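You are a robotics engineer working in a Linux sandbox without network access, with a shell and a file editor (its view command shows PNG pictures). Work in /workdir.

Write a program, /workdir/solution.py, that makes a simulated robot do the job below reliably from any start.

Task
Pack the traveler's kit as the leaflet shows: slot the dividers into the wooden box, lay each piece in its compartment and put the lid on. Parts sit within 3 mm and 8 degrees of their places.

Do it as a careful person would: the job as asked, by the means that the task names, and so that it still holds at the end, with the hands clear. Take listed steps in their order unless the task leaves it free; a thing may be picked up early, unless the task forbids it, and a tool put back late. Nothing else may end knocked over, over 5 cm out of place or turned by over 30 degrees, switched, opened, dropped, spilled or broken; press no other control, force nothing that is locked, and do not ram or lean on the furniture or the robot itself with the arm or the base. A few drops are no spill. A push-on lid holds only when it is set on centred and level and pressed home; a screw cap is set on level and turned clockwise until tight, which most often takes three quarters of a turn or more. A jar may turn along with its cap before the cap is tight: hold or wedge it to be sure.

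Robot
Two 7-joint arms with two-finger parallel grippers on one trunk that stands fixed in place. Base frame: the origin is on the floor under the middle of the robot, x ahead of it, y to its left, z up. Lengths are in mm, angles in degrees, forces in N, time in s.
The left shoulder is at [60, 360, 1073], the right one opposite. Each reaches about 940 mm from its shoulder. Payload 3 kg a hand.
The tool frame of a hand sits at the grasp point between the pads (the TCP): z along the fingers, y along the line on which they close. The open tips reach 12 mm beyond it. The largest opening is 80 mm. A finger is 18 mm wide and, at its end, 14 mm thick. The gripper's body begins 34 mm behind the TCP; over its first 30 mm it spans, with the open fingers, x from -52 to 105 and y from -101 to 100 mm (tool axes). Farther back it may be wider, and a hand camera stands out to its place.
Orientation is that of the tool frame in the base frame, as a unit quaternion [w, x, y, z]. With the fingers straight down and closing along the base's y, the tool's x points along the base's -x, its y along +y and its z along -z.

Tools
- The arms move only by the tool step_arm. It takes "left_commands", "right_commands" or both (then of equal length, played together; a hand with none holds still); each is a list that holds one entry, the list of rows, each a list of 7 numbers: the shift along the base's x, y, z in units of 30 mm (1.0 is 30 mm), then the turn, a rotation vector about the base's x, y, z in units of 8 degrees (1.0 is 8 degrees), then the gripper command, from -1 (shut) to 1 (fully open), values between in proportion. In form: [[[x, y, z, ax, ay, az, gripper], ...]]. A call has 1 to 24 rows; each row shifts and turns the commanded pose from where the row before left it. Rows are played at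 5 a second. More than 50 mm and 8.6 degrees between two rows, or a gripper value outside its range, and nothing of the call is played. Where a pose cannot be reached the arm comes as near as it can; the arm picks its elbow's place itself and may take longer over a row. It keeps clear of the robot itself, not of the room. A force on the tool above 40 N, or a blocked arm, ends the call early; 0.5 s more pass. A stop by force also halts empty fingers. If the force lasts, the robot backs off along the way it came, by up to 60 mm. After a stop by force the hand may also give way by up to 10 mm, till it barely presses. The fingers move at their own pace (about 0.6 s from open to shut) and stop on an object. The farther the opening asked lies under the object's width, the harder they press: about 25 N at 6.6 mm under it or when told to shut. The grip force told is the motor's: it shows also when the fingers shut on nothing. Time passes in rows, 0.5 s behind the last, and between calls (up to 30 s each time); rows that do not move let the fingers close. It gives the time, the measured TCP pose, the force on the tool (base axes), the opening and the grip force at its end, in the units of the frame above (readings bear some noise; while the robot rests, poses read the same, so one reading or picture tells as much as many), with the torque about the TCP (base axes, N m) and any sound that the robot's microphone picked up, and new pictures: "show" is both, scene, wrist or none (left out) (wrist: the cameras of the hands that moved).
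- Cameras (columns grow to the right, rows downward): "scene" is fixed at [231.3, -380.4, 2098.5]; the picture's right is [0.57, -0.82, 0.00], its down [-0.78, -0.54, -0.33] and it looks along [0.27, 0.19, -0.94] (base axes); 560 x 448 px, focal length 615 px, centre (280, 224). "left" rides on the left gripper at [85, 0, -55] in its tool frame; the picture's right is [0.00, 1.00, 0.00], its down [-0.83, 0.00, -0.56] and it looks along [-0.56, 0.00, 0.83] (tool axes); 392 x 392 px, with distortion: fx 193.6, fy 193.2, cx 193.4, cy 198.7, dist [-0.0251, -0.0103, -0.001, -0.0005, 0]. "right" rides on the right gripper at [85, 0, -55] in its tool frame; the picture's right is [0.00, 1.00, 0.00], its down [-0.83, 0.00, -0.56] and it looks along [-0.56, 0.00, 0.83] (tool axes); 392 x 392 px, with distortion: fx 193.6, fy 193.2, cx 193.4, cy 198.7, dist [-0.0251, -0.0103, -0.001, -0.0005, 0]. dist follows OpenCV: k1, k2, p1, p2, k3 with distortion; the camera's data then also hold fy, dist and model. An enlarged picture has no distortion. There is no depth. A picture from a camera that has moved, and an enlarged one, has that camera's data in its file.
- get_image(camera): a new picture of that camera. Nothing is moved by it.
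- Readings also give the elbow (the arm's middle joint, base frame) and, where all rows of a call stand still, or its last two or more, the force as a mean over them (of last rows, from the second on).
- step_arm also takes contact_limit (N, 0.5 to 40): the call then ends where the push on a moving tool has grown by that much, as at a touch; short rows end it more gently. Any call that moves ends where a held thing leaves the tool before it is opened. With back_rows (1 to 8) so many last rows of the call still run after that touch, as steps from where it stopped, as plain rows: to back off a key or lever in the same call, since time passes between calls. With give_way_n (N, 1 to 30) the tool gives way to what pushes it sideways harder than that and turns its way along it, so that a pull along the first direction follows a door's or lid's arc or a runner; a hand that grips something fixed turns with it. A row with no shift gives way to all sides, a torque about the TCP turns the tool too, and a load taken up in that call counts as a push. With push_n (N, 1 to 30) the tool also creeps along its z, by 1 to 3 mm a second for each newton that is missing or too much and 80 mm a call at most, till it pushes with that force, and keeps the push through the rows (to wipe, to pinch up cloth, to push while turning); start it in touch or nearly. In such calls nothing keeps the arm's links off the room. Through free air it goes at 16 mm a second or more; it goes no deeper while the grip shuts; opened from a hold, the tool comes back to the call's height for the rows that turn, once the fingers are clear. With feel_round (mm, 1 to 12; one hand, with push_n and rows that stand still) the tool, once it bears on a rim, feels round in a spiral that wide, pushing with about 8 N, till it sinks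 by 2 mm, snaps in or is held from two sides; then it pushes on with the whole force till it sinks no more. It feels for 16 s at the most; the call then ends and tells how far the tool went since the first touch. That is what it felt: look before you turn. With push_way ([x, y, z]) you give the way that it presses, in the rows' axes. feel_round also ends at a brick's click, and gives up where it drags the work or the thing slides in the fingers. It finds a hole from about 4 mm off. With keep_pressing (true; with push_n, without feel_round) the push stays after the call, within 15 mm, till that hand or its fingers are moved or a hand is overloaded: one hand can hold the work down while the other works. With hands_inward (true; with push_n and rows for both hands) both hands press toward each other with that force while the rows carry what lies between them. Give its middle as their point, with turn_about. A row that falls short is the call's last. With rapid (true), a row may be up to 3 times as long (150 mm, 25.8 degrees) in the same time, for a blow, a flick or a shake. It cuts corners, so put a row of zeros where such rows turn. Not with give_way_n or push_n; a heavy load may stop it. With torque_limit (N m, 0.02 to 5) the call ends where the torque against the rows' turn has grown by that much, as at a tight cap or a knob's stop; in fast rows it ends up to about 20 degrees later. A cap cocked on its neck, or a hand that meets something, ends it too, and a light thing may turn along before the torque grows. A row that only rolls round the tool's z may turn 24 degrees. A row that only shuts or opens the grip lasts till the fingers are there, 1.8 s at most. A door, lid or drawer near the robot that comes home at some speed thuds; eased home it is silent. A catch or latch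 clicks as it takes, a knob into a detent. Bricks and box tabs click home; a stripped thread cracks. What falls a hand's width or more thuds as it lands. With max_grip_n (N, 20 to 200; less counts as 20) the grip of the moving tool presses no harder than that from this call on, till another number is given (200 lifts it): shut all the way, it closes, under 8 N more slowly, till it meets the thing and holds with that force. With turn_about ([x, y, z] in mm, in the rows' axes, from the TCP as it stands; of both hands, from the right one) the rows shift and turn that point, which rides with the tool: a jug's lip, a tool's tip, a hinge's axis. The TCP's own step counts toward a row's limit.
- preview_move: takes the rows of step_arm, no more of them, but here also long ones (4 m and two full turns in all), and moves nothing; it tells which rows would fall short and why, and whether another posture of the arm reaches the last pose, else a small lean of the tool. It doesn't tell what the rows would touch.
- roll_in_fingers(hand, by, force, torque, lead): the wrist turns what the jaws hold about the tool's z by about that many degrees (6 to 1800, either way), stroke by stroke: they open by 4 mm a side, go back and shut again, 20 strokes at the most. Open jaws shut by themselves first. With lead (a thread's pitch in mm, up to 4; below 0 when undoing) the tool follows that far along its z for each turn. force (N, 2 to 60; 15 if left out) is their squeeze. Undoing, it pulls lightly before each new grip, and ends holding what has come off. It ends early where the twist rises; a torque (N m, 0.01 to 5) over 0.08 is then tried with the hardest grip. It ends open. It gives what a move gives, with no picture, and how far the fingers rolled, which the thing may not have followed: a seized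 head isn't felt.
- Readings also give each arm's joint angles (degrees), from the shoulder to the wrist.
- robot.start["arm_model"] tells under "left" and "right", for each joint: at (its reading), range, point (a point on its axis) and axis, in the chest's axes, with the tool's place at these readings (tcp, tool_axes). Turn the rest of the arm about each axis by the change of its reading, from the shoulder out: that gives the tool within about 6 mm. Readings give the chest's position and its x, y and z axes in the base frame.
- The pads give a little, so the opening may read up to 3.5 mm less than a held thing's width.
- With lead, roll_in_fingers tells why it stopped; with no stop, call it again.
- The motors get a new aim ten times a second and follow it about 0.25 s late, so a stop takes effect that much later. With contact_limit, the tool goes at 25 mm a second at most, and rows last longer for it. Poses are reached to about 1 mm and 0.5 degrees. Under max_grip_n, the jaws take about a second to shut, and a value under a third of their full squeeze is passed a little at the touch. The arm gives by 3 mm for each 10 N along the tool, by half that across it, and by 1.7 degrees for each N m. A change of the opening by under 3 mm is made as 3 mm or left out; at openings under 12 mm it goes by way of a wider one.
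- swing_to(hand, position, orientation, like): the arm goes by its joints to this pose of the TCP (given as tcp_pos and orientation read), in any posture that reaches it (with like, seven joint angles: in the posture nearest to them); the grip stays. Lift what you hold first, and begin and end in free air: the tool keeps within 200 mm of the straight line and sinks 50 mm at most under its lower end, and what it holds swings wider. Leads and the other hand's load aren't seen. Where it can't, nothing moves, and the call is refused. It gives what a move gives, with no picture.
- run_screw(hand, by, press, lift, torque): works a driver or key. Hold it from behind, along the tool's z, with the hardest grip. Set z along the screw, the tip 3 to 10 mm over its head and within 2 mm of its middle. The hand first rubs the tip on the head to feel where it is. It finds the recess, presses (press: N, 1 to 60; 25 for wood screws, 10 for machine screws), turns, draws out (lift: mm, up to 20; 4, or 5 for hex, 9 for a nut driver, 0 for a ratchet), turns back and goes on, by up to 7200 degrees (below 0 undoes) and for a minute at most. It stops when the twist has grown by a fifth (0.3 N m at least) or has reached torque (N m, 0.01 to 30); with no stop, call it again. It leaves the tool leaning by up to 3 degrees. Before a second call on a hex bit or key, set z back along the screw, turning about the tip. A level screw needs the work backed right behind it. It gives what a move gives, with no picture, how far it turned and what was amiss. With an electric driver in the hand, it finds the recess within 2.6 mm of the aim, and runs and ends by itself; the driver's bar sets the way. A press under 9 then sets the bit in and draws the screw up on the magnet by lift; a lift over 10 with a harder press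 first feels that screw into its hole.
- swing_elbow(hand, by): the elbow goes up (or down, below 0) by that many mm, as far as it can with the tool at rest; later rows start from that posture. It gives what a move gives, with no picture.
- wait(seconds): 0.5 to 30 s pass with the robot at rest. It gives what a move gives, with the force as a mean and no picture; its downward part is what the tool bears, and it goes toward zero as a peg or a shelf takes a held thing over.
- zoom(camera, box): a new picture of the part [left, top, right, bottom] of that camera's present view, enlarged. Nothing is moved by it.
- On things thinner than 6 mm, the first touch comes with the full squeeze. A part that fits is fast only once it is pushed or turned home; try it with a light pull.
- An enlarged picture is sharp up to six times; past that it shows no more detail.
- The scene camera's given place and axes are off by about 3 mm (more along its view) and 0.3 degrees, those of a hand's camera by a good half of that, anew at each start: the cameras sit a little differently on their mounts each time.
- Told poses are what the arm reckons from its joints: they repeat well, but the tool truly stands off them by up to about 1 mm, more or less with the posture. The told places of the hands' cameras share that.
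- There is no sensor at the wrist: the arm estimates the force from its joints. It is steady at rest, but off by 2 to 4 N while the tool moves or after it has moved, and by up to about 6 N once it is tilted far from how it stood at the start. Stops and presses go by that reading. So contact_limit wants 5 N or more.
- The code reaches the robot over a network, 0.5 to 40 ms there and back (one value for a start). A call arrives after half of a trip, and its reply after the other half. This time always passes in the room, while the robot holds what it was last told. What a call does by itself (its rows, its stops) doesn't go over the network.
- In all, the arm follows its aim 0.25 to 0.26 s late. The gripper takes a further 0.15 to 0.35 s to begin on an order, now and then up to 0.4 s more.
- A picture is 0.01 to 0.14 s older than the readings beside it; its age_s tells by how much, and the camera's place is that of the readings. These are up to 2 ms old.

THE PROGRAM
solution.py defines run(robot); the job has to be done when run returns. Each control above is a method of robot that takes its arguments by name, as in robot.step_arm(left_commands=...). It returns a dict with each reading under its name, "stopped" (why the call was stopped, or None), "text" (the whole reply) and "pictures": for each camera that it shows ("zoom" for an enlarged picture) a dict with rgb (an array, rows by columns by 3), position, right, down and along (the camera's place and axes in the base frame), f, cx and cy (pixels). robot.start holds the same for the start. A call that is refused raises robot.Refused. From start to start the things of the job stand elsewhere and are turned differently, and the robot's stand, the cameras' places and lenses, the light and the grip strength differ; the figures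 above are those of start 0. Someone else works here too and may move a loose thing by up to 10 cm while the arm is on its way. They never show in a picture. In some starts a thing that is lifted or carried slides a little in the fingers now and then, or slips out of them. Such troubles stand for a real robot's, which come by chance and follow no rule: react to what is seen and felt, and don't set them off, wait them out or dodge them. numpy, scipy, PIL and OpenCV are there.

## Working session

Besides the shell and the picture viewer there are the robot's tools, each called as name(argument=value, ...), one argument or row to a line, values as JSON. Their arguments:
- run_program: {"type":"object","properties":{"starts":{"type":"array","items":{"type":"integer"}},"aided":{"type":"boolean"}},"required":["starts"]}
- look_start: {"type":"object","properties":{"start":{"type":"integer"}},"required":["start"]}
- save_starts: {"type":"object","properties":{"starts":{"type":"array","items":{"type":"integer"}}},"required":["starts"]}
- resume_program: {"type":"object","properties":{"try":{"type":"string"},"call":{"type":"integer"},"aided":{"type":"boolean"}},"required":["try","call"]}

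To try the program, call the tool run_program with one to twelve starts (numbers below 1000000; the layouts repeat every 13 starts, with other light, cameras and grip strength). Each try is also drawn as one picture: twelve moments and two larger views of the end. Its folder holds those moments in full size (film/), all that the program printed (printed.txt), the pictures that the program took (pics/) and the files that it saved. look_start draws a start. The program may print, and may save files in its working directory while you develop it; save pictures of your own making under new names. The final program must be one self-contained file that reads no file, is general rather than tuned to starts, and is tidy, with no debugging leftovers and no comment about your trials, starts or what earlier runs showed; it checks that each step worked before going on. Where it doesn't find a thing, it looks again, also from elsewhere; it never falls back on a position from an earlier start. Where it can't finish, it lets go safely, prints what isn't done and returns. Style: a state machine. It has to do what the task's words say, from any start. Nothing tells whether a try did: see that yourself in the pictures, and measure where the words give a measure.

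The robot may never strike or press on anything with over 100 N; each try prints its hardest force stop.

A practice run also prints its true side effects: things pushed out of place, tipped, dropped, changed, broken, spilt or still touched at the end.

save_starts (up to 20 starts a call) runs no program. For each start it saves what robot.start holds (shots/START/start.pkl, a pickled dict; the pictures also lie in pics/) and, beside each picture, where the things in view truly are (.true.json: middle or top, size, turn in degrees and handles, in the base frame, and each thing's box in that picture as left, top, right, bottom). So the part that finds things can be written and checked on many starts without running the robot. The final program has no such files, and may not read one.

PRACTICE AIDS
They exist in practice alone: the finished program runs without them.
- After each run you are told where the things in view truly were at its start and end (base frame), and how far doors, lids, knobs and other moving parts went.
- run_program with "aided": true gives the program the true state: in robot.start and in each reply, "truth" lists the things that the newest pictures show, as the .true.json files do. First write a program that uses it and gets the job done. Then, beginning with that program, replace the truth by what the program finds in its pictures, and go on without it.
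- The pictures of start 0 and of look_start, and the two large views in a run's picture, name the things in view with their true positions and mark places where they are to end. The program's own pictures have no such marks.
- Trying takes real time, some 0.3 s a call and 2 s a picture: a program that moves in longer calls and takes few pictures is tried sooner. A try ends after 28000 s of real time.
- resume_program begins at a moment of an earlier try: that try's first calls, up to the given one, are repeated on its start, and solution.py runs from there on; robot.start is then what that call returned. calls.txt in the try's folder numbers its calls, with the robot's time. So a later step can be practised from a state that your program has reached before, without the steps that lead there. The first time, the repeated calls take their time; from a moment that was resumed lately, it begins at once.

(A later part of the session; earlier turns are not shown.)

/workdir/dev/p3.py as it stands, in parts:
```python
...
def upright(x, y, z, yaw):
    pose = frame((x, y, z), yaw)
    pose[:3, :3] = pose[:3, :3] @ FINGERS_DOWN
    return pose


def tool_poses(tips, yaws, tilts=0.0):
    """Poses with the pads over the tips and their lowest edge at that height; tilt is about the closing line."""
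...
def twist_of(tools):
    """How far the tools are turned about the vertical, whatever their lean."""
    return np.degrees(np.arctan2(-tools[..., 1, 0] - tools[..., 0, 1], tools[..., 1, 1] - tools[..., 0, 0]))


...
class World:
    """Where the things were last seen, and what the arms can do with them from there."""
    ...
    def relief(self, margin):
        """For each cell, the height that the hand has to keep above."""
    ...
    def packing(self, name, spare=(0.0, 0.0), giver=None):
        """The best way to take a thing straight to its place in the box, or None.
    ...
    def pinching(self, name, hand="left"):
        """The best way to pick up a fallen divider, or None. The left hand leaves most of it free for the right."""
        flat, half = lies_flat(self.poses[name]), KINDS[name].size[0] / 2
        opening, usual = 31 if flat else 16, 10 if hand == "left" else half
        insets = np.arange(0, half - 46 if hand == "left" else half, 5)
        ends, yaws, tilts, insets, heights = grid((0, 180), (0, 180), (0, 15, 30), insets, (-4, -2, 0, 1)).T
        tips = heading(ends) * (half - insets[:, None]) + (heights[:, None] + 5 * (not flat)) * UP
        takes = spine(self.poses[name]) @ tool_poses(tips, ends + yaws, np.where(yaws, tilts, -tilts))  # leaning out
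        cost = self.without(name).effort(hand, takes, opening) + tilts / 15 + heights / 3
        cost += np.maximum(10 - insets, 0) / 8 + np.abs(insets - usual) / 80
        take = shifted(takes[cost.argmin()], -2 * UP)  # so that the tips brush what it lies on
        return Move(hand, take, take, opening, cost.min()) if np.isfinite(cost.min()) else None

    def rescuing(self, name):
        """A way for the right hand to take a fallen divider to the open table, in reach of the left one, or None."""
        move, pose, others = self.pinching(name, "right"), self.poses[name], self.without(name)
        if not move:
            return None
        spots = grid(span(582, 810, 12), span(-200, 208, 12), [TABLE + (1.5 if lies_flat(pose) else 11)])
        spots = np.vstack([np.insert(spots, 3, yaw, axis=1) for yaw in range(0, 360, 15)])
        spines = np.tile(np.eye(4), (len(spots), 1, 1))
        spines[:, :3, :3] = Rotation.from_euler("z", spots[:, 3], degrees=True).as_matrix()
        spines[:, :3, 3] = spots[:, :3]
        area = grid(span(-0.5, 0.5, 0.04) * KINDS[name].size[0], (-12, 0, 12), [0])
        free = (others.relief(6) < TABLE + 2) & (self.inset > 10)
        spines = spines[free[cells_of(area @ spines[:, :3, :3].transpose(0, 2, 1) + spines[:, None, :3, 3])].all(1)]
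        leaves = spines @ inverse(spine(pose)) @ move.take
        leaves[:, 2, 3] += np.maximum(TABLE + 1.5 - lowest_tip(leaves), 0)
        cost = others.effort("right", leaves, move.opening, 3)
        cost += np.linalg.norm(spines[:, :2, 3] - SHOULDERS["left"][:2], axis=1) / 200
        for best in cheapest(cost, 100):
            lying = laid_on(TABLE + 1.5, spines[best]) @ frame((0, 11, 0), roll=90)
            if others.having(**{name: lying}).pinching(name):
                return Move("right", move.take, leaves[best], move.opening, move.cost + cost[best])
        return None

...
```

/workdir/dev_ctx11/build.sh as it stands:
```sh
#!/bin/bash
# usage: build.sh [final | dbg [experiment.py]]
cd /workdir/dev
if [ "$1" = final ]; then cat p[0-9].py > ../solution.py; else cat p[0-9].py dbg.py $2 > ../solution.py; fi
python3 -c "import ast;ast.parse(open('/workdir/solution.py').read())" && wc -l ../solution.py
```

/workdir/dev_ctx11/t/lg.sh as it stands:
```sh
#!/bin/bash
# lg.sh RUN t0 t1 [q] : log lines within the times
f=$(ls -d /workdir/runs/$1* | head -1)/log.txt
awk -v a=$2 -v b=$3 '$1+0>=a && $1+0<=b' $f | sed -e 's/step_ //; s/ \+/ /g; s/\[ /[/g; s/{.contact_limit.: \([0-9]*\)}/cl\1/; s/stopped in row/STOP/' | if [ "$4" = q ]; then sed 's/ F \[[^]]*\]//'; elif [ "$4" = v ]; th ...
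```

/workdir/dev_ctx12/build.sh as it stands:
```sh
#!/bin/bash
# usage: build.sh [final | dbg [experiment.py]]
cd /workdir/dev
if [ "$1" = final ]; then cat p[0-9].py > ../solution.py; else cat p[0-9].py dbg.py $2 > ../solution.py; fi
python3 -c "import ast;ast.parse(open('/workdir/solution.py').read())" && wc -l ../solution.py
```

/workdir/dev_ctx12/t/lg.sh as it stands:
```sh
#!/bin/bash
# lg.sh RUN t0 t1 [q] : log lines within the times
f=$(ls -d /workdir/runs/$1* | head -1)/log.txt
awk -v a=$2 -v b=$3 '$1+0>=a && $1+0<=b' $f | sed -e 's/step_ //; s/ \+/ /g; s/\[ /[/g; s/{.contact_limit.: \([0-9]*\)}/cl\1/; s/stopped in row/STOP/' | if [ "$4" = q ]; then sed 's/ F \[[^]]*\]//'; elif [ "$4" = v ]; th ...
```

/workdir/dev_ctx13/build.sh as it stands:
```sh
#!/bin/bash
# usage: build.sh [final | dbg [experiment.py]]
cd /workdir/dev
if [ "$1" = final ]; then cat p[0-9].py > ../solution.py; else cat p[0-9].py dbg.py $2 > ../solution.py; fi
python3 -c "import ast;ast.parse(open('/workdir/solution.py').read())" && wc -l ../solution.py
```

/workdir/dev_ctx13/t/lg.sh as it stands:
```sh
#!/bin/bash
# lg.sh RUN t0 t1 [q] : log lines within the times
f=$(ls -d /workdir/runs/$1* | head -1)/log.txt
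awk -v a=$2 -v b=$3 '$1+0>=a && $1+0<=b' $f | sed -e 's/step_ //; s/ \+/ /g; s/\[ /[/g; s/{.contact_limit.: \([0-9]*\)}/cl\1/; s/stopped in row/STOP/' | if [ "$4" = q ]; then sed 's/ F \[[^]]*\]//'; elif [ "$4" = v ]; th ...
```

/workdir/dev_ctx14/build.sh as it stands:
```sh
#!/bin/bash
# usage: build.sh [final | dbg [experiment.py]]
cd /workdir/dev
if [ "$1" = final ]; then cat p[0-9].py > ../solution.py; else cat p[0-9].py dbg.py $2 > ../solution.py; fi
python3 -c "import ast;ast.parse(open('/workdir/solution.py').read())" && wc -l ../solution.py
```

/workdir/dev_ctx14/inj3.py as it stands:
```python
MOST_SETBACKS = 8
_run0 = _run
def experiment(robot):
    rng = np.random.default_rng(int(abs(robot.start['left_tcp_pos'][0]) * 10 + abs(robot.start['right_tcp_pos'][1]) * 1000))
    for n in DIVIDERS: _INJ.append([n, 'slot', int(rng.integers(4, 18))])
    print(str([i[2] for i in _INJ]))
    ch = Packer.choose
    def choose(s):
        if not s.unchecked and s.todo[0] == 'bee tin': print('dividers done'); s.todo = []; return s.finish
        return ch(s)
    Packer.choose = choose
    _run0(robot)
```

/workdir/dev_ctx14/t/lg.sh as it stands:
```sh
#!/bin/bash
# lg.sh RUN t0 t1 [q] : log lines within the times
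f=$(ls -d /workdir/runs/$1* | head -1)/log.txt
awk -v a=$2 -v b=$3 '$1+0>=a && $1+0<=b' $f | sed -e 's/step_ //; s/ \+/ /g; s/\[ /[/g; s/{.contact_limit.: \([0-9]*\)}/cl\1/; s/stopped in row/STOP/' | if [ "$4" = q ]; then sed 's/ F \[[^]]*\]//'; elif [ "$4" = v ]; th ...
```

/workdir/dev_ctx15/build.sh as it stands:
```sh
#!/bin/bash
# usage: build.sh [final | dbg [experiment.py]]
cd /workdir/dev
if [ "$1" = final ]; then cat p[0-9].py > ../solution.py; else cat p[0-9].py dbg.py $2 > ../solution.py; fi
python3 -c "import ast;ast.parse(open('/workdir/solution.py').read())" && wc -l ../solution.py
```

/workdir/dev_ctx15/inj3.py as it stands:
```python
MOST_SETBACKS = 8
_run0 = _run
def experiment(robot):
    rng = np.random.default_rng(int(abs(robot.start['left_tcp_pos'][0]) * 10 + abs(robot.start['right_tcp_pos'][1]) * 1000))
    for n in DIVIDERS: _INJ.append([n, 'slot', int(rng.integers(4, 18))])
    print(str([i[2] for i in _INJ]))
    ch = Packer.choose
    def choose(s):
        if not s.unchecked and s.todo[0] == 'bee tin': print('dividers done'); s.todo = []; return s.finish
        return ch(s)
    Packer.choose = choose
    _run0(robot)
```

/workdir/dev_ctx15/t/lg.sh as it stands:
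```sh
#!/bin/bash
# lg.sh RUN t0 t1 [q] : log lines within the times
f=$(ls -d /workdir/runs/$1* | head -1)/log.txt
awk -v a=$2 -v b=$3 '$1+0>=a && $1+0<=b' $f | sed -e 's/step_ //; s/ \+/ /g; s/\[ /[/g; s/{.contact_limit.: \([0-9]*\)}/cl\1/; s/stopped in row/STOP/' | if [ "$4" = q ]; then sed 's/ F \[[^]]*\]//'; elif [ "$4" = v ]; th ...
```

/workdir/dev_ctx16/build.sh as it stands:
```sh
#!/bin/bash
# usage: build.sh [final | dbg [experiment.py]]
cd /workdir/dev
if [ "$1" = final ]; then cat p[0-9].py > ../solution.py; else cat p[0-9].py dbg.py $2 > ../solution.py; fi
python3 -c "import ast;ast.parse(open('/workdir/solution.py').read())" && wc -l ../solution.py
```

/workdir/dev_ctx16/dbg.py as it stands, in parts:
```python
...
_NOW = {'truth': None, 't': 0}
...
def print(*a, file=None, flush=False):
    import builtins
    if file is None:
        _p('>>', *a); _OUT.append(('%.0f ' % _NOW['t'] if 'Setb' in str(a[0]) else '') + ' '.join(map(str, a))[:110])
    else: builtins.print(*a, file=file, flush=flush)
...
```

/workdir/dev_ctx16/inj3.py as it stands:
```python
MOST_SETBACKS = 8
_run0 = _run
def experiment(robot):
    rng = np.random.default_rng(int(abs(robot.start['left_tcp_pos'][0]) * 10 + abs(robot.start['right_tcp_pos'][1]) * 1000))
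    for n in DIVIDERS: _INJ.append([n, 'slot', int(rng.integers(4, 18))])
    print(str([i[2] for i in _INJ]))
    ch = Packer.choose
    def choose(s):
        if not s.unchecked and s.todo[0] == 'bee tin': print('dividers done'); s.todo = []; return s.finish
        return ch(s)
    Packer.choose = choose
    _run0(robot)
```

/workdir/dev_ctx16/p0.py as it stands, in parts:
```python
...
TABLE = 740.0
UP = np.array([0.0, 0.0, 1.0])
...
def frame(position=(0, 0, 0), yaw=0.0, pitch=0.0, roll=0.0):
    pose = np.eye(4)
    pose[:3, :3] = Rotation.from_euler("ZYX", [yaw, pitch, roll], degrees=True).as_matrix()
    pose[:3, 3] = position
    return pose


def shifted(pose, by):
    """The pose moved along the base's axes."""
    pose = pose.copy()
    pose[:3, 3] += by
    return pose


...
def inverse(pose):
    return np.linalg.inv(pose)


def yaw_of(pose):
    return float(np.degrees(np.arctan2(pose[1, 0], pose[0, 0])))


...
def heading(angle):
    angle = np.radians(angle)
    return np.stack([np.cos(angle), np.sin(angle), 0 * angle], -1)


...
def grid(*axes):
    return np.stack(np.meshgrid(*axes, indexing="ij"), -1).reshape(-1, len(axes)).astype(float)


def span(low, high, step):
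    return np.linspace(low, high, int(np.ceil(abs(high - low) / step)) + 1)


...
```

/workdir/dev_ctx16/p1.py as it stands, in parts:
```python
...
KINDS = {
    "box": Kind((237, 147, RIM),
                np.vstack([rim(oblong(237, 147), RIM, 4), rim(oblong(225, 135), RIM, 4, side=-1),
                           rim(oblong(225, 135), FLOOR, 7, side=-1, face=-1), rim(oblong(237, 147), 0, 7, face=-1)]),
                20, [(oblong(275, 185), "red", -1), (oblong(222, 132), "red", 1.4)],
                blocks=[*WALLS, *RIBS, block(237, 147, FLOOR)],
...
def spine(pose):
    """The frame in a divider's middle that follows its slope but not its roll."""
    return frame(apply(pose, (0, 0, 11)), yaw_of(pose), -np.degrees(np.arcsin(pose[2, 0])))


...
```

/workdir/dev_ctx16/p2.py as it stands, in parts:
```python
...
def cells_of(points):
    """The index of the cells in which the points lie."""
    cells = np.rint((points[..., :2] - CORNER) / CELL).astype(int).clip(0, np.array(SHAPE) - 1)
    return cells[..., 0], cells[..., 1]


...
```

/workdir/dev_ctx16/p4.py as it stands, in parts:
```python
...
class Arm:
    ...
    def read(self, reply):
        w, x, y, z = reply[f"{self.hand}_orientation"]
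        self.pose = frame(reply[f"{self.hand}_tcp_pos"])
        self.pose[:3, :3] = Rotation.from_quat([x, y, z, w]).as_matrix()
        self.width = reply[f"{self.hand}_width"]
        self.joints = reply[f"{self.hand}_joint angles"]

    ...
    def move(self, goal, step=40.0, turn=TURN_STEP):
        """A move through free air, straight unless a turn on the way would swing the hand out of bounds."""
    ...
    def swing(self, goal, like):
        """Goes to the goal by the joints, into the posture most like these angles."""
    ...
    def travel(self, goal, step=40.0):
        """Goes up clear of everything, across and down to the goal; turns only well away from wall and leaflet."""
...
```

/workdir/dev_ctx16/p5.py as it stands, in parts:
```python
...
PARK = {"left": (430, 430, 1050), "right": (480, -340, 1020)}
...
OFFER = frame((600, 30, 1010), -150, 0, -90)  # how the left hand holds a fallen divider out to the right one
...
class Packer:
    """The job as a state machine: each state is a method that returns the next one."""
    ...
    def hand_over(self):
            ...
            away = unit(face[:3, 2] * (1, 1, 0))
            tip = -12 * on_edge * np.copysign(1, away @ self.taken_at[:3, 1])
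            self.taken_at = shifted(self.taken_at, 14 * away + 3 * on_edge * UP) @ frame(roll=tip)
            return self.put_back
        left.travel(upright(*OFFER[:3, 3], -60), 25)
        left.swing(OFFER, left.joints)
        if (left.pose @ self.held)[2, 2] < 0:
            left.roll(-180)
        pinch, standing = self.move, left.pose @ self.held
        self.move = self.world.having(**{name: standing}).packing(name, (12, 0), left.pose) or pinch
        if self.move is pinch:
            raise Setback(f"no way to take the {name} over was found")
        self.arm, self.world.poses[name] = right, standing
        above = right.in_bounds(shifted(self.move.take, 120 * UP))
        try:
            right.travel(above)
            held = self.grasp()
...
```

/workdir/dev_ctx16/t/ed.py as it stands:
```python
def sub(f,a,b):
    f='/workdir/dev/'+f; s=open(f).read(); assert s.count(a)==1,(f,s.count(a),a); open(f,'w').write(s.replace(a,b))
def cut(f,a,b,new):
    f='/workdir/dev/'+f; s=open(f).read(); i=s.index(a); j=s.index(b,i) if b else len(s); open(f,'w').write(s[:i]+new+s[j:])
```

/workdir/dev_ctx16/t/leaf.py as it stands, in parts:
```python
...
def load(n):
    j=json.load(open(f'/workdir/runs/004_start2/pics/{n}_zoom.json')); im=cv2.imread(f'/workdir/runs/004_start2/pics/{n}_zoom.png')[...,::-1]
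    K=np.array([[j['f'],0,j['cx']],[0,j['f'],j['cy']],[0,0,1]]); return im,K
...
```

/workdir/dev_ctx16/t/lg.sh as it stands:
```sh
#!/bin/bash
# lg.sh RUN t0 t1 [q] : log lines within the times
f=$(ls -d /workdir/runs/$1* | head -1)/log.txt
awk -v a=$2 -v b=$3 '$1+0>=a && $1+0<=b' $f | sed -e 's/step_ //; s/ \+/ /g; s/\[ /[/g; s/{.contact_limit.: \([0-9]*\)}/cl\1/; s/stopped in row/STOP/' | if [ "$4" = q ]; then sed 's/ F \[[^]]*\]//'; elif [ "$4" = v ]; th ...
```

```bash
cd /workdir && W=170 dev/t/lg.sh 066_start310 702 830 q | grep -v "fit1\|fit2" | head -50; echo; W=200 dev/t/lg.sh 066_start316 618 644 | grep -v "fit1\|fit2" | tail -12; W=200 dev/t/lg.sh 066_start316 724 744 | tail -14;  W=200 dev/t/lg.sh 066_start316 816 838 | tail -14
```

```text
 702.5 #434 swing l n0 [600.0, 30.7, 1010.1] yaw -60.0 lean 0.0 w 20.7 q [36, 18, -5, 104, 2, 58, -30, 263] 
 702.5 REFUSED swing_to it found no way there; nothing moved
 702.5 >> Setback: it found no way there; nothing moved.
 702.5 STATE recover second short divider
 703.7 #435 l n3 [600.1, 30.9, 1009.9] yaw -60.0 lean 0.0 w 20.7 q [36, 18, -5, 104, 2, 58, -30, 264] 
 704.4 #436 l n1 [600.1, 30.9, 1010.0] yaw -60.0 lean 0.0 w 20.7 q [36, 18, -5, 104, 2, 58, -30, 264] 
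 704.4 STATE put_back second short divider
 707.6 #437 l n13 [705.5, -187.7, 1010.5] yaw -0.4 lean 23.7 w 20.7 q [50, 57, -16, 47, -4, 60, 45, 136] 
 708.8 #438 swing l n0 [705.7, -187.4, 1009.8] yaw -0.2 lean 23.3 w 20.7 q [44, 56, -1, 46, -17, 61, 49, 148] 
 711.7 #439 l n11 [705.8, -187.8, 804.9] yaw -0.2 lean 23.3 w 20.7 q [44, 73, -3, 46, -18, 46, 54, 137] 
 713.6 #440 l n7 [705.6, -187.8, 785.1] yaw -0.2 lean 23.3 w 20.7 q [44, 76, -3, 43, -18, 45, 54, 137] cl8 
 715.1 #441 l n3 [705.5, -187.8, 785.0] yaw -0.2 lean 23.3 w 30.8 q [44, 76, -3, 43, -18, 45, 54, 137] 
 715.1 STATE survey second short divider
 717.5 #442 l n9 [703.7, -185.6, 1049.1] yaw -0.2 lean 23.2 w 30.8 q [44, 56, -2, 42, -16, 66, 47, 148] 
 718.2 #443 l n1 [703.7, -185.7, 1049.9] yaw -0.2 lean 23.3 w 30.8 q [44, 56, -2, 42, -16, 66, 48, 148] 
 720.9 #444 l n11 [566.4, 122.6, 1049.8] yaw -0.0 lean 11.8 w 30.8 q [29, -2, -3, 127, -7, 44, 31, 328] 
 723.6 #445 l n11 [430.4, 430.0, 1050.2] yaw -0.1 lean 0.2 w 30.8 q [12, -31, -21, 151, -12, 59, -1, 409] 
 724.5 #446 swing l n0 [430.3, 429.9, 1050.0] yaw -0.0 lean 0.1 w 30.8 q [10, -31, -20, 151, -12, 59, -1, 404] 
 726.3 #447 r n3 [479.8, -340.3, 1084.8] yaw 0.1 lean 0.2 w 80.1 q [19, -24, -15, 140, -7, 63, 8, -398] 
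 729.5 #448 r n13 [567.5, 36.6, 1084.4] yaw 38.2 lean 0.3 w 80.1 q [36, 16, 3, 95, -1, 69, 1, -259] 
 730.4 #449 swing r n0 [568.0, 36.3, 1084.4] yaw 38.1 lean 0.3 w 80.1 q [44, 16, -7, 95, 2, 69, -1, -251] 
 733.6 #452 r n8 [672.8, -160.8, 1084.9] yaw 18.1 lean 0.3 w 80.1 q [31, 17, -15, 94, 5, 69, -3, -292] 
 736.4 #455 r n6 [705.5, -347.9, 1084.6] yaw -1.9 lean 0.1 w 80.1 q [20, 18, -21, 94, 7, 69, -1, -331] 
 737.7 #456 swing r n0 [705.3, -347.8, 1084.2] yaw -1.9 lean 0.0 w 80.1 q [4, 17, -4, 94, 1, 69, 2, -353] 
 738.6 #457 r n2 [704.7, -382.1, 1084.4] yaw -1.9 lean 0.1 w 80.1 q [2, 17, -5, 94, 2, 69, -1, -360] 
 739.6 dividers {'secon': [601.0, 147.0, -179.0]}
 742.8 #460 r n2 [705.3, -348.2, 1084.3] yaw -1.9 lean 0.0 w 80.1 q [4, 17, -4, 94, 1, 69, 2, -353] 
 745.7 #461 r n8 [795.3, -142.6, 1084.3] yaw 16.4 lean 0.0 w 80.1 q [15, 49, 3, 42, -2, 89, 1, -279] 
 746.9 #462 swing r n0 [794.9, -142.1, 1084.8] yaw 16.4 lean 0.1 w 80.1 q [20, 49, -8, 43, 6, 89, -2, -271] 
 748.4 #463 r n1 [795.0, -142.3, 1084.6] yaw 16.4 lean 0.0 w 80.1 q [20, 49, -8, 43, 6, 89, -2, -271] 
 749.9 #464 r n5 [797.5, -141.3, 930.6] yaw 16.4 lean 0.1 w 80.1 q [21, 50, -7, 63, 6, 67, -2, -264] 
 752.1 #467 r n3 [798.4, -236.2, 930.3] yaw 9.8 lean 0.2 w 80.1 q [16, 45, -9, 72, 7, 63, -4, -296] 
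 753.1 rummage187 second short divider v[83, 84] q0.96 [753.6 -199.1 768.5] 179.7/89.0 moved [0.3 0.1 28.5] -0.1 
 753.1 honed188 second short divider v[83, 84] q0.96 [753.6 -199.1 768.5] 179.7/89.0 moved [-0. -0. 0.] -0.0 
 771.4 #470 r n4 [753.3, -119.2, 930.2] yaw 19.0 lean 0.2 w 80.1 q [25, 42, -8, 78, 6, 60, -3, -256] 
 774.0 #473 r n5 [753.2, -278.8, 930.9] yaw 6.7 lean 0.1 w 80.1 q [16, 35, -12, 90, 8, 56, -4, -307] 
 775.0 honed189 second short divider v[85, 86] q0.83 [753.6 -199.5 768.9] 179.7/89.5 moved [-0. 0.5 -0.4] -0.0 
 775.0 STATE choose second short divider
 787.1 #476 r n4 [796.7, -189.2, 930.0] yaw 13.2 lean 0.2 w 80.1 q [18, 47, -8, 69, 7, 64, -3, -280] 
 787.8 #477 r n1 [797.9, -188.9, 910.3] yaw 13.2 lean 0.2 w 80.1 q [18, 48, -8, 69, 7, 62, -3, -279] 
 788.8 STATE plan_packing second short divider
 790.2 #480 r n4 [797.7, -189.0, 1020.5] yaw 13.2 lean 0.2 w 80.1 q [18, 43, -8, 62, 6, 75, -3, -286] 
 792.9 #481 r n11 [479.8, -340.0, 1019.6] yaw -0.2 lean 0.3 w 80.1 q [18, -19, -16, 147, -6, 52, 8, -390] 
 792.9 STATE fetch second short divider
 795.7 #482 l n11 [567.8, 120.9, 1050.0] yaw -0.1 lean 11.8 w 39.8 q [24, -1, 2, 126, -8, 45, 31, 326] 
 799.2 #483 l n11 [704.5, -184.9, 1050.7] yaw -0.0 lean 23.7 w 39.8 q [42, 55, 4, 43, -21, 66, 49, 152] 
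 800.6 #484 l n1 [704.3, -186.3, 1051.0] yaw -0.0 lean 23.7 w 39.8 q [42, 56, 4, 42, -21, 66, 49, 151] 
 802.6 #485 l n7 [705.6, -188.3, 831.7] yaw -0.0 lean 23.8 w 39.8 q [42, 69, 1, 49, -23, 46, 56, 141] 
 805.1 #488 l n2 [706.3, -187.0, 803.1] yaw -0.0 lean 23.7 w 30.8 q [42, 73, 0, 46, -23, 45, 56, 140] 
 806.8 #489 l n6 [706.4, -186.8, 784.9] yaw -0.0 lean 23.7 w 30.8 q [42, 76, 0, 43, -23, 45, 56, 140] cl10 

 627.1 #397 r n4 [775.1, -230.0, 781.2] yaw 19.6 lean 12.7 w 20.9 F [-0.6, 0.8, -0.4] 
 629.4 #400 r n3 [774.9, -229.8, 826.9] yaw 19.6 lean 12.7 w 20.9 F [0.5, 0.8, 0.7] 
 629.4 STATE stage second short divider
 630.1 #401 r n1 [774.8, -229.9, 829.5] yaw 19.6 lean 12.7 w 20.9 F [-0.1, 0.1, -1.0] 
 633.7 #402 r n15 [682.2, -1.3, 830.1] yaw 103.4 lean 5.9 w 20.9 F [0.8, 0.0, -1.0] 
 634.8 #403 swing r n0 [682.4, 0.1, 830.4] yaw 103.3 lean 6.4 w 20.9 F [-2.3, -0.3, 0.6] 
 638.0 #404 r n13 [597.5, 207.3, 830.0] yaw 179.7 lean 0.2 w 20.9 F [-1.1, -0.8, 0.0] 
 639.1 #405 swing r n0 [597.3, 208.2, 829.9] yaw -179.9 lean 0.2 w 20.5 F [0.0, -1.1, 1.4] 
 640.4 #406 r n4 [598.1, 207.5, 769.1] yaw -179.9 lean 0.2 w 20.5 F [-1.4, -1.3, 1.0] 
 641.9 #407 r n5 [598.0, 207.5, 753.9] yaw -179.9 lean 0.2 w 20.5 F [-0.9, -0.2, 0.3] cl6 
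 643.4 #408 r n3 [598.0, 207.6, 754.0] yaw -179.9 lean 0.2 w 30.8 F [-0.9, -0.1, 0.3] 
 643.4 STATE survey second short divider
 728.6 #446 r n10 [536.2, -95.7, 1019.9] yaw 21.1 lean 0.3 w 80.2 F [-0.6, 0.8, 0.5] 
 729.7 #447 swing r n0 [536.4, -95.3, 1020.0] yaw 21.1 lean 0.3 w 80.2 F [-0.3, 1.0, 0.5] 
 731.8 #448 r n8 [480.7, -339.8, 1019.6] yaw -0.0 lean 0.3 w 80.2 F [-1.4, -1.3, 0.4] 
 732.6 #449 swing r n0 [480.2, -339.8, 1019.9] yaw 0.0 lean 0.3 w 80.2 F [-1.9, -1.5, 0.5] 
 732.6 STATE fetch second short divider
 735.3 #450 l n11 [687.8, 207.6, 1050.0] yaw 0.3 lean 1.3 w 39.9 F [-1.8, -0.7, 0.8] 
 737.3 #451 l n7 [687.9, 207.2, 828.4] yaw 0.3 lean 1.4 w 39.9 F [-0.4, -0.7, -0.5] 
 738.3 fit162 second short divider v[82] q0.99 [631.6 219.1 744.2] 0.4/86.5 moved [0. 0. -0.7] 0.0 
 739.6 #454 l n4 [688.1, 207.5, 770.7] yaw 0.3 lean 1.4 w 30.8 F [0.8, 0.5, 0.9] 
 741.3 #455 l n6 [688.4, 208.3, 754.6] yaw 0.3 lean 1.5 w 30.8 F [-0.9, 0.6, 3.2] cl10 
 743.0 #456 l n1 [688.9, 208.2, 754.6] yaw 0.3 lean 1.5 w 0.0 F [0.5, 0.6, 4.2] 
 743.0 SETBACK the fingers found no second short divider
 743.0 >> Setback: the fingers found no second short divider.
 743.0 STATE recover second short divider
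 819.7 #496 r n8 [561.5, -97.9, 1020.0] yaw 20.6 lean 0.2 w 80.2 F [-0.3, 0.5, 0.5] 
 820.9 #497 swing r n0 [561.4, -98.4, 1019.8] yaw 20.6 lean 0.2 w 80.2 F [-1.1, 0.0, 0.3] 
 823.0 #498 r n8 [480.2, -339.8, 1019.5] yaw -0.0 lean 0.1 w 80.2 F [-0.7, 0.0, -1.9] 
 823.7 #499 swing r n0 [480.3, -340.0, 1019.7] yaw 0.0 lean 0.2 w 80.2 F [-1.2, 0.7, -1.5] 
 823.7 STATE fetch second short divider
 826.4 #500 l n11 [617.3, 162.7, 1049.9] yaw -4.1 lean 1.0 w 39.9 F [-0.9, 1.0, 0.2] 
 827.5 #501 swing l n0 [617.1, 163.7, 1050.3] yaw -4.2 lean 0.9 w 39.9 F [-0.7, 0.3, 0.4] 
 829.4 #502 l n7 [617.4, 163.3, 827.8] yaw -4.2 lean 1.0 w 39.9 F [-0.8, -0.1, 1.7] 
 830.5 fit179 second short divider v[91] q0.96 [675. 172.3 744.7] -4.7/89.3 moved [0.1 0. -2.2] -0.0 
 831.8 #505 l n4 [618.0, 166.3, 768.8] yaw -4.7 lean 1.1 w 31.2 F [-0.6, -0.1, 1.0] 
 833.5 #506 l n6 [617.3, 166.2, 752.6] yaw -4.7 lean 1.0 w 31.2 F [0.1, 0.3, 3.0] cl10 
 834.5 #507 l n1 [617.5, 166.1, 752.8] yaw -4.7 lean 1.0 w 23.9 F [0.6, 0.4, -0.1] STOP 1 (left hand): the force on the tool passed its limit at 40 N (the readings are from after the stop); the comman
 835.9 #508 l n4 [617.1, 166.2, 767.2] yaw -4.7 lean 1.0 w 20.9 F [0.2, 0.9, 0.3] 
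 835.9 STATE hand_over second short divider
```

```bash
cd /workdir && W=170 dev/t/lg.sh 066_start310 806 832 q | grep -v "fit1\|fit2" | head -20; W=170 dev/t/lg.sh 066_start314 465 495 q | head -20; python3 - <<'E'
import pickle
L=pickle.load(open('/workdir/runs/066_start310/log.pkl','rb'))
print(L.keys())
E
sed -n 90,160p dev/dbg.py | cut -c1-260
```

```text
 806.8 #489 l n6 [706.4, -186.8, 784.9] yaw -0.0 lean 23.7 w 30.8 q [42, 76, 0, 43, -23, 45, 56, 140] cl10 
 807.9 #490 l n1 [706.3, -186.9, 785.0] yaw -0.5 lean 23.7 w 20.7 q [42, 76, 0, 44, -23, 45, 56, 140] 
 809.2 #491 l n4 [706.1, -187.4, 799.9] yaw -0.5 lean 23.7 w 20.7 q [42, 73, 0, 46, -23, 45, 56, 140] 
 810.4 #492 l n3 [706.2, -186.8, 844.1] yaw -0.5 lean 23.5 w 20.7 q [42, 67, 1, 51, -23, 46, 55, 143] 
 810.4 STATE hand_over second short divider
 812.7 #493 l n9 [706.0, -187.0, 1009.8] yaw -0.5 lean 23.5 w 20.7 q [42, 56, 2, 47, -20, 60, 50, 151] 
 816.0 #494 l n13 [600.3, 30.7, 1010.0] yaw -59.8 lean 0.1 w 20.7 q [15, 19, 18, 104, -6, 58, -24, 290] 
 817.4 #495 swing l n0 [599.8, 29.8, 1010.3] yaw -59.8 lean 0.3 w 20.7 q [36, 18, -5, 104, 2, 58, -29, 263] 
 821.1 #496 swing l n0 [600.2, 30.3, 1010.0] yaw -3.5 lean 89.8 w 20.7 q [-36, 28, 61, 129, 130, 48, -81, 409] 
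 826.5 #497 l n24 [599.5, 30.0, 1010.9] yaw 15.0 lean 89.8 w 20.7 q [-52, 78, 86, 120, 135, 12, 54, 554] 
 826.5 SETBACK no way to take the second short divider over was found
 826.5 >> Setback: no way to take the second short divider over was found.
 826.5 STATE recover second short divider
 827.6 #498 l n3 [599.5, 30.0, 1010.6] yaw 60.0 lean 89.8 w 20.7 q [-52, 78, 86, 120, 135, 12, 54, 554] 
 828.3 #499 l n1 [599.5, 30.1, 1010.6] yaw 60.0 lean 89.8 w 20.7 q [-52, 78, 86, 120, 135, 12, 54, 554] 
 828.3 STATE put_back second short divider
 467.0 #296 r n9 [480.1, -339.9, 1019.9] yaw -0.1 lean 0.1 w 80.0 q [22, -19, -19, 146, -8, 52, 9, -396] 
 467.8 #297 swing r n0 [480.2, -339.8, 1019.9] yaw -0.0 lean 0.2 w 80.0 q [22, -19, -19, 146, -8, 52, 9, -396] 
 467.8 STATE fetch first short divider
 470.1 #298 l n9 [512.4, 272.1, 1049.7] yaw -48.8 lean 0.3 w 40.2 q [23, -14, -11, 137, -4, 57, -35, 373] 
 470.9 #299 swing l n0 [512.3, 272.6, 1049.8] yaw -48.8 lean 0.3 w 40.2 q [19, -14, -8, 137, -2, 57, -36, 369] 
 472.9 #300 l n7 [582.6, 139.0, 1050.7] yaw -90.0 lean 0.4 w 40.2 q [26, 4, -3, 116, 0, 60, -67, 317] 
 474.8 #301 l n7 [583.2, 139.4, 827.8] yaw -89.8 lean 0.4 w 40.2 q [24, 26, -1, 123, 0, 31, -67, 275] 
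 475.9 fit111 first short divider v[55] q0.95 [595.2 196.3 742.7] -89.8/80.5 moved [-0. 0. -1.9] 0.0 
 477.2 #304 l n4 [584.7, 139.7, 770.1] yaw -89.8 lean 0.4 w 30.8 q [25, 34, -2, 121, 2, 25, -68, 259] 
 479.0 #305 l n6 [584.6, 140.0, 752.5] yaw -89.8 lean 0.4 w 30.8 q [25, 36, -2, 120, 2, 24, -68, 256] cl10 
 480.1 #306 l n1 [584.8, 139.6, 752.5] yaw -89.8 lean 0.4 w 21.1 q [25, 36, -2, 120, 2, 24, -68, 256] 
 481.4 #307 l n4 [584.9, 139.3, 766.7] yaw -89.8 lean 0.4 w 21.1 q [25, 34, -2, 121, 2, 25, -68, 259] 
 481.4 STATE hand_over first short divider
 484.6 #308 l n13 [584.0, 139.6, 1010.4] yaw -89.8 lean 0.4 w 21.1 q [24, 7, -1, 119, 0, 54, -67, 312] 
 486.5 #309 l n6 [599.6, 29.9, 1010.4] yaw -59.9 lean 0.0 w 21.1 q [31, 18, 0, 104, 0, 58, -28, 269] 
 490.3 #310 swing l n0 [600.1, 30.2, 1010.2] yaw 78.5 lean 89.9 w 21.1 q [-36, 28, 61, 129, 131, 48, -81, 409] 
 490.3 SETBACK no way to take the first short divider over was found
 490.3 >> Setback: no way to take the first short divider over was found.
 490.3 STATE recover first short divider
 491.4 #311 l n3 [600.2, 30.3, 1010.1] yaw 105.0 lean 89.9 w 21.1 q [-36, 28, 61, 129, 130, 48, -81, 409] 
dict_keys(['pics', 'fits', 'rum'])
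    try: tries = _rum(views, name, start, *a)
    finally: _QUIET[0] -= 1
    _LOG.setdefault('rum', []).append(dict(name=name, views=[v.id for v in views], mount=views[0].mount.copy(), start=start, poses=dict(_NOW['P'].world.poses), ground=a[0].astype(np.float16), screens=a[1]))
    out, q = rated(tries, views, name, {n: p for n, p in _NOW['P'].world.poses.items() if n != name}, a[1])[0]
    _rec('rummage', views, name, start, out, q, (), {})
    return tries
_hon = honed
def honed(tries, views, name, *a):
    _QUIET[0] += 1
    try: r = _hon(tries, views, name, *a)
    finally: _QUIET[0] -= 1
    _rec('honed', views, name, tries[0][0], *r[0], (), {})
    return r
_es = end_sign
def end_sign(views, name, pose, *a):
    v = _es(views, name, pose, *a); _p('  sign', name, round(v, 3)); return v
_sm = seal_moved
def seal_moved(*a):
    v = _sm(*a); _p('  seal moved', v); return v
_cal = calibrate
def calibrate(views, name, pose):
    r = _cal(views, name, pose); _p('  cal', np.round(r[1][:3, 3], 2), np.round(rotation_vector(r[1][:3, :3]), 2), round(r[2], 2), _tr(name, r[0], views)); return r
def _wrap_state(n):
    f = getattr(Packer, n)
    def g(s):
        _p('STATE', n, s.name or ''); _NOW['P'] = s; _NOW['state'] = n
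        try: return f(s)
        except Setback as e: _p('SETBACK', e); raise
    g.__name__ = n; setattr(Packer, n, g)
_src = [n for n in Packer.__dict__ if callable(Packer.__dict__[n]) and Packer.__dict__[n].__code__.co_argcount == 1 and not (Packer.__dict__[n].__code__.co_flags & 12) and n not in ('park','glance','packed','follow_piece','follow_divider','place_of_held','hove
for _n in _src: _wrap_state(_n)
MOST_SETBACKS = 10
_mp = Packer.pinpoint
def _mp2(s, name, place):
    pose, q = _mp(s, name, place)
    if _NOW['state'] in ('verify_piece', 'verify_divider'):
        off = inverse(place) @ pose
        if q < SEEN - 0.1: print(name[:6], 'unseen')
        else:
            _p('  off', name, off[:3, 3].round(1), '%.1f lean %.1f' % (yaw_of(off), lean_of(off)))
            if name in DIVIDERS: print(name[:3], 'side %.1f q%.2f' % (sideways(name, off), q))
            if name in PIECES and (np.hypot(*off[:2, 3]) > 1.95 or abs(yaw_of(off)) > 5.2): print('%.0f' % _NOW['t'], name[:4], off[:2, 3].round(1), round(yaw_of(off)))
    return pose, q
Packer.pinpoint = _mp2
_run = run
def run(robot):
    import builtins
    t0 = _time.process_time()
    try: (globals().get('experiment') or _run)(_Spy(robot))
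    except Exception:
        _p(traceback.format_exc()); _OUT.append(traceback.format_exc()[-300:])
    finally:
        pickle.dump(_LOG, open('log.pkl', 'wb'))
        builtins.print('\n'.join(_OUT)[-1200:]); builtins.print('pics', len(_LOG['pics']), 'cpu %.0f' % (_time.process_time() - t0))
```

```bash
cd /workdir && cat dev/t/lib.py | head -20; grep -n "def spine" -A8 dev/p1.py; grep -n "def upper_face" -A8 dev/p1.py; grep -n "def lies_flat" -A4 dev/p1.py; cat > dev/t/ho.py <<'E'
import sys
exec(''.join(open(f'/workdir/dev/p{i}.py').read() for i in range(6)))
B={'near':frame((545,-150,TABLE),180),'right':frame((720,-560,TABLE),-90),'far':frame((965,-150,TABLE),0)}
for name in ('first short divider','long divider'):
  for box in (frame((753,-140,TABLE),-90),frame((755,-178,TABLE),78)):
    half=KINDS[name].size[0]/2
    for roll in (90,-90):
      for end,yaw in ((0,0),(0,180),(180,0),(180,180)):
        row=[]
        for tilt in (0,15,30):
          for inset in (0,10,20):
            pose=frame((650,100,TABLE+1.5),0,roll=roll)
            take=spine(pose)@tool_poses(heading(end)*(half-inset)+(-2)*UP,end+yaw,tilt if yaw else -tilt)[0]
            take=shifted(take,-2*UP)
            held=inverse(take)@pose
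            tool=OFFER
            if (tool@held)[2,2]<0: tool=tool@frame(yaw=-180)
            st=tool@held
            m=World({'box':box,name:st},B).packing(name,(12,0),tool)
            row.append('%5.0f'%twist_of(m.take) if m else '    -')
        print(name[:5],round(yaw_of(box)),roll,end,yaw,' '.join(row))
E
OMP_NUM_THREADS=1 python3 dev/t/ho.py
```

```text
import sys,pickle,glob,time; sys.path.insert(0,'/workdir/dev')
exec(''.join(open(f).read() for f in sorted(glob.glob('/workdir/dev/p[0-9].py'))))
_wi=World.__init__
def _wi2(s,poses,borders): _wi(s,poses,borders); s.borders=borders
World.__init__=_wi2
from layouts import truth
from mont import mont
def mkview(p,mount=np.eye(4)):
    T=np.eye(4); T[:3,:3]=p['R']; T[:3,3]=p['tcp']
    v=View(p,T,p['w'],mount,p.get('cast',np.array([-0.03,-0.1]))); v.rgb=p['rgb']; return v
def draw(v,pose,edges,screens=(),sc=2,im=None,col=(0,255,0)):
    if im is None: im=cv2.resize(v.rgb,None,fx=sc,fy=sc,interpolation=cv2.INTER_CUBIC)
    P=apply(pose,edges[:,:3]); k=facing(edges,apply(inverse(pose),v.camera()[:3,3]))
    k&=v.shows(P,screens)
    for u in v.project(P[k]): cv2.circle(im,tuple(np.rint(((u+.5)*sc-.5)*16).astype(int).tolist()),16,col,-1,cv2.LINE_AA,4)
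    return im

TN={'box':'keepsake box','lid':'keepsake box lid','divider rest':'divider rest','key rest':'key rest','long divider':'long divider','bee tin':'bee seal tin','tree tin':'tree seal tin','teal tape':'teal washi tape','stamp box':'postage stamp box','pink tickets':'pink ticket bundle','manila tags':'manila tag bundle','red tape':'red washi tape','key':'little brass key'}
def alltruth(s):
    T={}
172:def spine(pose):
173-    """The frame in a divider's middle that follows its slope but not its roll."""
174-    return frame(apply(pose, (0, 0, 11)), yaw_of(pose), -np.degrees(np.arcsin(pose[2, 0])))
175-
176-
177-def upper_face(pose):
178-    """The middle of a flat divider's upper face, in its own frame and with z pointing out of it."""
179-    return frame((0, 1.5 * np.sign(pose[2, 1]), 11), roll=-90 * np.sign(pose[2, 1]))
177:def upper_face(pose):
178-    """The middle of a flat divider's upper face, in its own frame and with z pointing out of it."""
179-    return frame((0, 1.5 * np.sign(pose[2, 1]), 11), roll=-90 * np.sign(pose[2, 1]))
167:def lies_flat(pose):
168-    """Whether a divider at this pose lies or leans on a face rather than standing on its edge."""
169-    return abs(pose[2, 1]) > 0.5
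170-
171-
first -90 90 0 0  -150  -150  -150     -     -     -     -     -     -
first -90 90 0 180  -150  -150  -150     -     -     -     -     -     -
first -90 90 180 0    30    30    30    15    15    15     0     0     0
first -90 90 180 180    30    30    30    15    15    15     0     0     0
first -90 -90 0 0    30    30    30    15    15    15    -0    -0    -0
first -90 -90 0 180    30    30    30    15    15    15    -0    -0    -0
first -90 -90 180 0  -150  -150  -150     -     -     -     -     -     -
first -90 -90 180 180  -150  -150  -150     -     -     -     -     -     -
first 78 90 0 0  -150  -150  -150     -     -     -     -     -     -
first 78 90 0 180  -150  -150  -150     -     -     -     -     -     -
first 78 90 180 0    30    30    30    15    15    15    -0    -0    -0
first 78 90 180 180    30    30    30    15    15    15    -0    -0    -0
first 78 -90 0 0    30    30    30    15    15    15    -0    -0    -0
first 78 -90 0 180    30    30    30    15    15    15    -0    -0    -0
first 78 -90 180 0  -150  -150  -150     -     -     -     -     -     -
first 78 -90 180 180  -150  -150  -150     -     -     -     -     -     -
long  -90 90 0 0  -150  -150  -150    45    45    45    60    60    60
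long  -90 90 0 180  -150  -150  -150    45    45    45    60    60    60
long  -90 90 180 0  -150  -150  -150  -165  -165  -165   180   180   180
long  -90 90 180 180  -150  -150  -150  -165  -165  -165   180   180   180
long  -90 -90 0 0    30    30    30    15    15    15    -0    -0    -0
long  -90 -90 0 180    30    30    30    15    15    15    -0    -0    -0
long  -90 -90 180 0    30    30    30    45    45    45    60    60    60
long  -90 -90 180 180    30    30    30    45    45    45    60    60    60
long  78 90 0 0    30    30    30    45    45    45    60    60    60
long  78 90 0 180    30    30    30    45    45    45    60    60    60
long  78 90 180 0    30    30    30    15    15    15     0     0     0
long  78 90 180 180    30    30    30    15    15    15     0     0     0
long  78 -90 0 0  -150  -150  -150  -165  -165  -165  -180  -180  -180
long  78 -90 0 180  -150  -150  -150  -165  -165  -165  -180  -180  -180
long  78 -90 180 0  -150  -150  -150    45    45    45    60    60    60
long  78 -90 180 180  -150  -150  -150    45    45    45    60    60    60
```

```bash
cd /workdir && cat > dev/xoff.py <<'E'
def experiment(robot):
    P = Packer(robot); _NOW['P'] = P; _NOW['state'] = 'x'
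    P.right.travel(upright(*PARK['right'], 0))
    L = P.left; L.opening = 20
    for yaw in (-180, -170, -180):
        O = frame((600, 30, 1010), yaw, 0, -90)
        try:
            L.travel(upright(*O[:3, 3], yaw + 90), 25)
            L.swing(O, L.joints); print(yaw, 'a', np.round(L.joints))
            L.move(L.aim @ frame((0, 0, -120)), 25); print(yaw, 'a2', np.round(L.joints), np.round((inverse(L.aim) @ L.pose)[:3, 3], 1))
            L.move(L.aim @ frame((0, 0, 120)), 25)
            L.roll(-180); print(yaw, 'b', np.round(L.joints), np.round((inverse(L.aim) @ L.pose)[:3, 3], 1))
            robot.get_image(camera='scene')
            L.move(L.aim @ frame((0, 0, -120)), 25); print(yaw, 'b2', np.round(L.joints), np.round((inverse(L.aim) @ L.pose)[:3, 3], 1))
            L.travel(upright(*PARK['left'], 0))
        except (Setback, robot.Refused) as e: print(yaw, e)
E
dev/build.sh dbg xoff.py
```

```text
2556 ../solution.py
```

run_program(
  starts=[310],
  aided=true,
)

```text
start 310: the program ran to its end; ended at 47 s after 22 calls; force stops 0; side effects: none; picture: runs/067_start310/film.png
truly, at the start (base frame, mm): keepsake box middle [800.0, -153.0, 760.0], turned 43.0 degrees; long divider middle [637.0, 121.0, 755.0], turned -89.0 degrees; short divider middle [569.0, 120.0, 755.0], turned -89.0 degrees; short divider middle [603.0, 120.0, 755.0], turned -89.0 degrees; bee seal tin middle [570.0, -193.0, 748.0], turned -122.0 degrees; tree seal tin middle [805.0, -473.0, 748.0], turned 10.0 degrees; teal washi tape middle [684.0, -462.0, 747.0], turned -25.0 degrees; postage stamp box middle [651.0, -357.0, 748.0], turned 68.0 degrees; pink ticket bundle middle [609.0, -70.0, 748.0], turned 13.0 degrees; manila tag bundle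 middle [883.0, -423.0, 747.0], turned 5.0 degrees; red washi tape middle [842.0, -347.0, 747.0], turned -36.0 degrees; little brass key middle [631.0, -161.0, 753.0], turned -90.0 degrees; keepsake box lid middle [810.0, 127.0, 756.0], turned -96.0 degrees; divider rest middle [603.0, 120.0, 746.0], turned -89.0 degrees; key rest middle [630.0, -160.0, 745.0], turned -90.0 degrees; teal box left front ear middle [607.0, 387.0, 741.0], turned to -0.0 degrees (shut 90.0, open 0.0)
truly, at the end (base frame, mm): keepsake box middle [800.0, -153.0, 760.0], turned 43.0 degrees; long divider middle [637.0, 121.0, 755.0], turned -89.0 degrees; short divider middle [569.0, 120.0, 755.0], turned -89.0 degrees; short divider middle [603.0, 120.0, 755.0], turned -89.0 degrees; bee seal tin middle [570.0, -193.0, 748.0], turned -122.0 degrees; tree seal tin middle [805.0, -473.0, 748.0], turned 10.0 degrees; teal washi tape middle [684.0, -462.0, 747.0], turned -25.0 degrees; postage stamp box middle [651.0, -357.0, 748.0], turned 68.0 degrees; pink ticket bundle middle [609.0, -70.0, 748.0], turned 13.0 degrees; manila tag bundle middle [883.0, -423.0, 747.0], turned 5.0 degrees; red washi tape middle [842.0, -347.0, 747.0], turned -36.0 degrees; little brass key middle [631.0, -161.0, 753.0], turned -90.0 degrees; keepsake box lid middle [810.0, 127.0, 756.0], turned -96.0 degrees; divider rest middle [603.0, 120.0, 746.0], turned -89.0 degrees; key rest middle [630.0, -160.0, 745.0], turned -90.0 degrees; teal box inner wall middle [735.0, 327.0, 741.0], turned to -0.0 degrees (shut 90.0, open 0.0)
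truly, parts that move: teal box left front ear turns from 90 (shut) to 0 (open) degrees: -0 at the start, -0 to -0 on the way, -0 at the end; teal box inner wall turns from 90 (shut) to 0 (open) degrees: -0 at the start, -0 to -0 on the way, -0 at the end
-180 a [-40.  43.  63. 119.  78.  52. -53.]
-180 a2 [-54.  37.  60. 123.  70.  64. -50.] [-0.2 -0.2 -0.6]
-180 the left arm was stopped: out of reach
-170 a [-54.  85.  88. 128.  42.   8. -40.]
-170 a2 [-74.  77.  86. 138.  39.  21. -36.] [ 0.8  0.1 -0.1]
-170 b [-50.  58.  78. 123.  80.  30. 119.] [-0.3  0.  -0.4]
line 2553, in experiment
    robot.get_image(camera='scene')
    ~~~~~~~~~~~~~~~^^^^^^^^^^^^^^^^
  File "solution.py", line 2436, in call
    w, x, y, z = rep[h + '_orientation']; R = Rotation.from_quat([x, y, z, w]).as_matrix()
                 ~~~^^^^^^^^^^^^^^^^^^^^
KeyError: 'right_orientation'

pics 0 cpu 0
```

```bash
cd /workdir && python3 - <<'E'
exec(open('/workdir/dev/t/ed.py').read())
sub('p3.py',"""        take = shifted(takes[cost.argmin()], -2 * UP)""","""        if hand == "left" and "short" in name:  # askew at that end, it would lie beyond the right wrist's range
            cost[(tilts > 0) & ((ends == 0) == (self.poses[name][2, 1] > 0))] = np.inf
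        take = shifted(takes[cost.argmin()], -2 * UP)""")
sub('p3.py',"""        spots = grid(span(582, 810, 12), span(-200, 208, 12),""","""        spots = grid(span(582, 810, 12), span(-200, 184, 12),""")
sub('p3.py',"""        free = (others.relief(6) < TABLE + 2) & (self.inset > 10)
        spines = spines[free[cells_of(area @ spines[:, :3, :3].transpose(0, 2, 1) + spines[:, None, :3, 3])].all(1)]
""","""        area = area @ spines[:, :3, :3].transpose(0, 2, 1) + spines[:, None, :3, 3]
        free = (others.relief(6) < TABLE + 2) & (self.inset > 10)
        spines = spines[(free[cells_of(area)] & (area[..., 1] < spots[:, 1].max())).all(1)]
""")
sub('p5.py',"pinch, standing = self.move, left.pose @ self.held","pinch, standing = self.move, spine(left.pose @ self.held) @ frame((0, 0, -11))")
E
awk 'length>120' dev/p?.py; export OMP_NUM_THREADS=1; time python3 dev/t/why.py 'range(61,118)' 2>&1 | cut -c1-200 | tail -40
```

```text
62 063/213 first flat [-54.  -6.  27.] -46 pitch -15 roll 69 None rescue (2.6, array([622.,  -2.])) pinch True 0s
67 063/309 long  std [-13.   7.  34.] -21 pitch -9 roll -4 0.4 rescue None pinch True 0s
74 063/311 long  std [-12.  -9.  34.] -16 pitch -9 roll -3 0.4 rescue None pinch True 0s
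80 064/213 first flat [-55.  10.  26.] -52 pitch 15 roll 71 None rescue (2.3, array([603.,   5.])) pinch True 0s
85 064/309 long  std [ 2.  1. 31.] -21 pitch -9 roll -5 0.4 rescue None pinch True 0s
89 064/311 long  std [-12. -31.  34.] -11 pitch -9 roll -2 0.4 rescue None pinch True 0s
91 064/311 secon flat [38.  0. 29.] -62 pitch 0 roll 88 None rescue (2.3, array([582.,  53.])) pinch True 0s
92 064/311 secon flat [38.  0. 29.] -62 pitch 0 roll 88 None rescue (2.3, array([582.,  53.])) pinch True 0s
95 065/309 long  std [-13.   7.  34.] -21 pitch -9 roll -4 0.4 rescue None pinch True 0s
97 065/309 secon std [89.  0. 27.] 90 pitch 0 roll 0 None rescue None pinch False 0s
100 065/310 secon flat [-24.  -6.  31.] -86 pitch 11 roll 79 None rescue (2.3, array([651.,  22.])) pinch True 0s
102 065/312 first flat [-14.  41.   7.] -14 pitch 0 roll 89 None rescue None pinch False 0s
103 065/313 long  std [-0. -0. 17.] -20 pitch 0 roll 0 0.0 rescue None pinch True 0s
106 065/314 long  flat [ -2. -14.   7.] -20 pitch 0 roll 90 None rescue None pinch True 0s
107 065/315 long  std [-13.   6.  34.] -21 pitch -9 roll -3 0.4 rescue None pinch True 0s
111 065/315 first flat [-34.  -3.  32.] -59 pitch -5 roll 80 None rescue (2.4, array([607., -25.])) pinch True 0s
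113 065/316 first flat [-20.   1.  29.] 116 pitch 0 roll 89 None rescue (2.5, array([582., -19.])) pinch True 0s
114 065/316 secon flat [21. 23. 21.] -26 pitch 10 roll 70 None rescue (2.4, array([578., 160.])) pinch True 0s
116 065/317 first flat [-50.  -0.  28.] 120 pitch 0 roll -88 None rescue (3.1, array([662.,   4.])) pinch True 0s
57 direct 45 rescue 47
real	0m9.271s
user	0m8.474s
sys	0m0.779s
```

```bash
cd /workdir && dev/build.sh dbg inj3.py
```

```text
2555 ../solution.py
```

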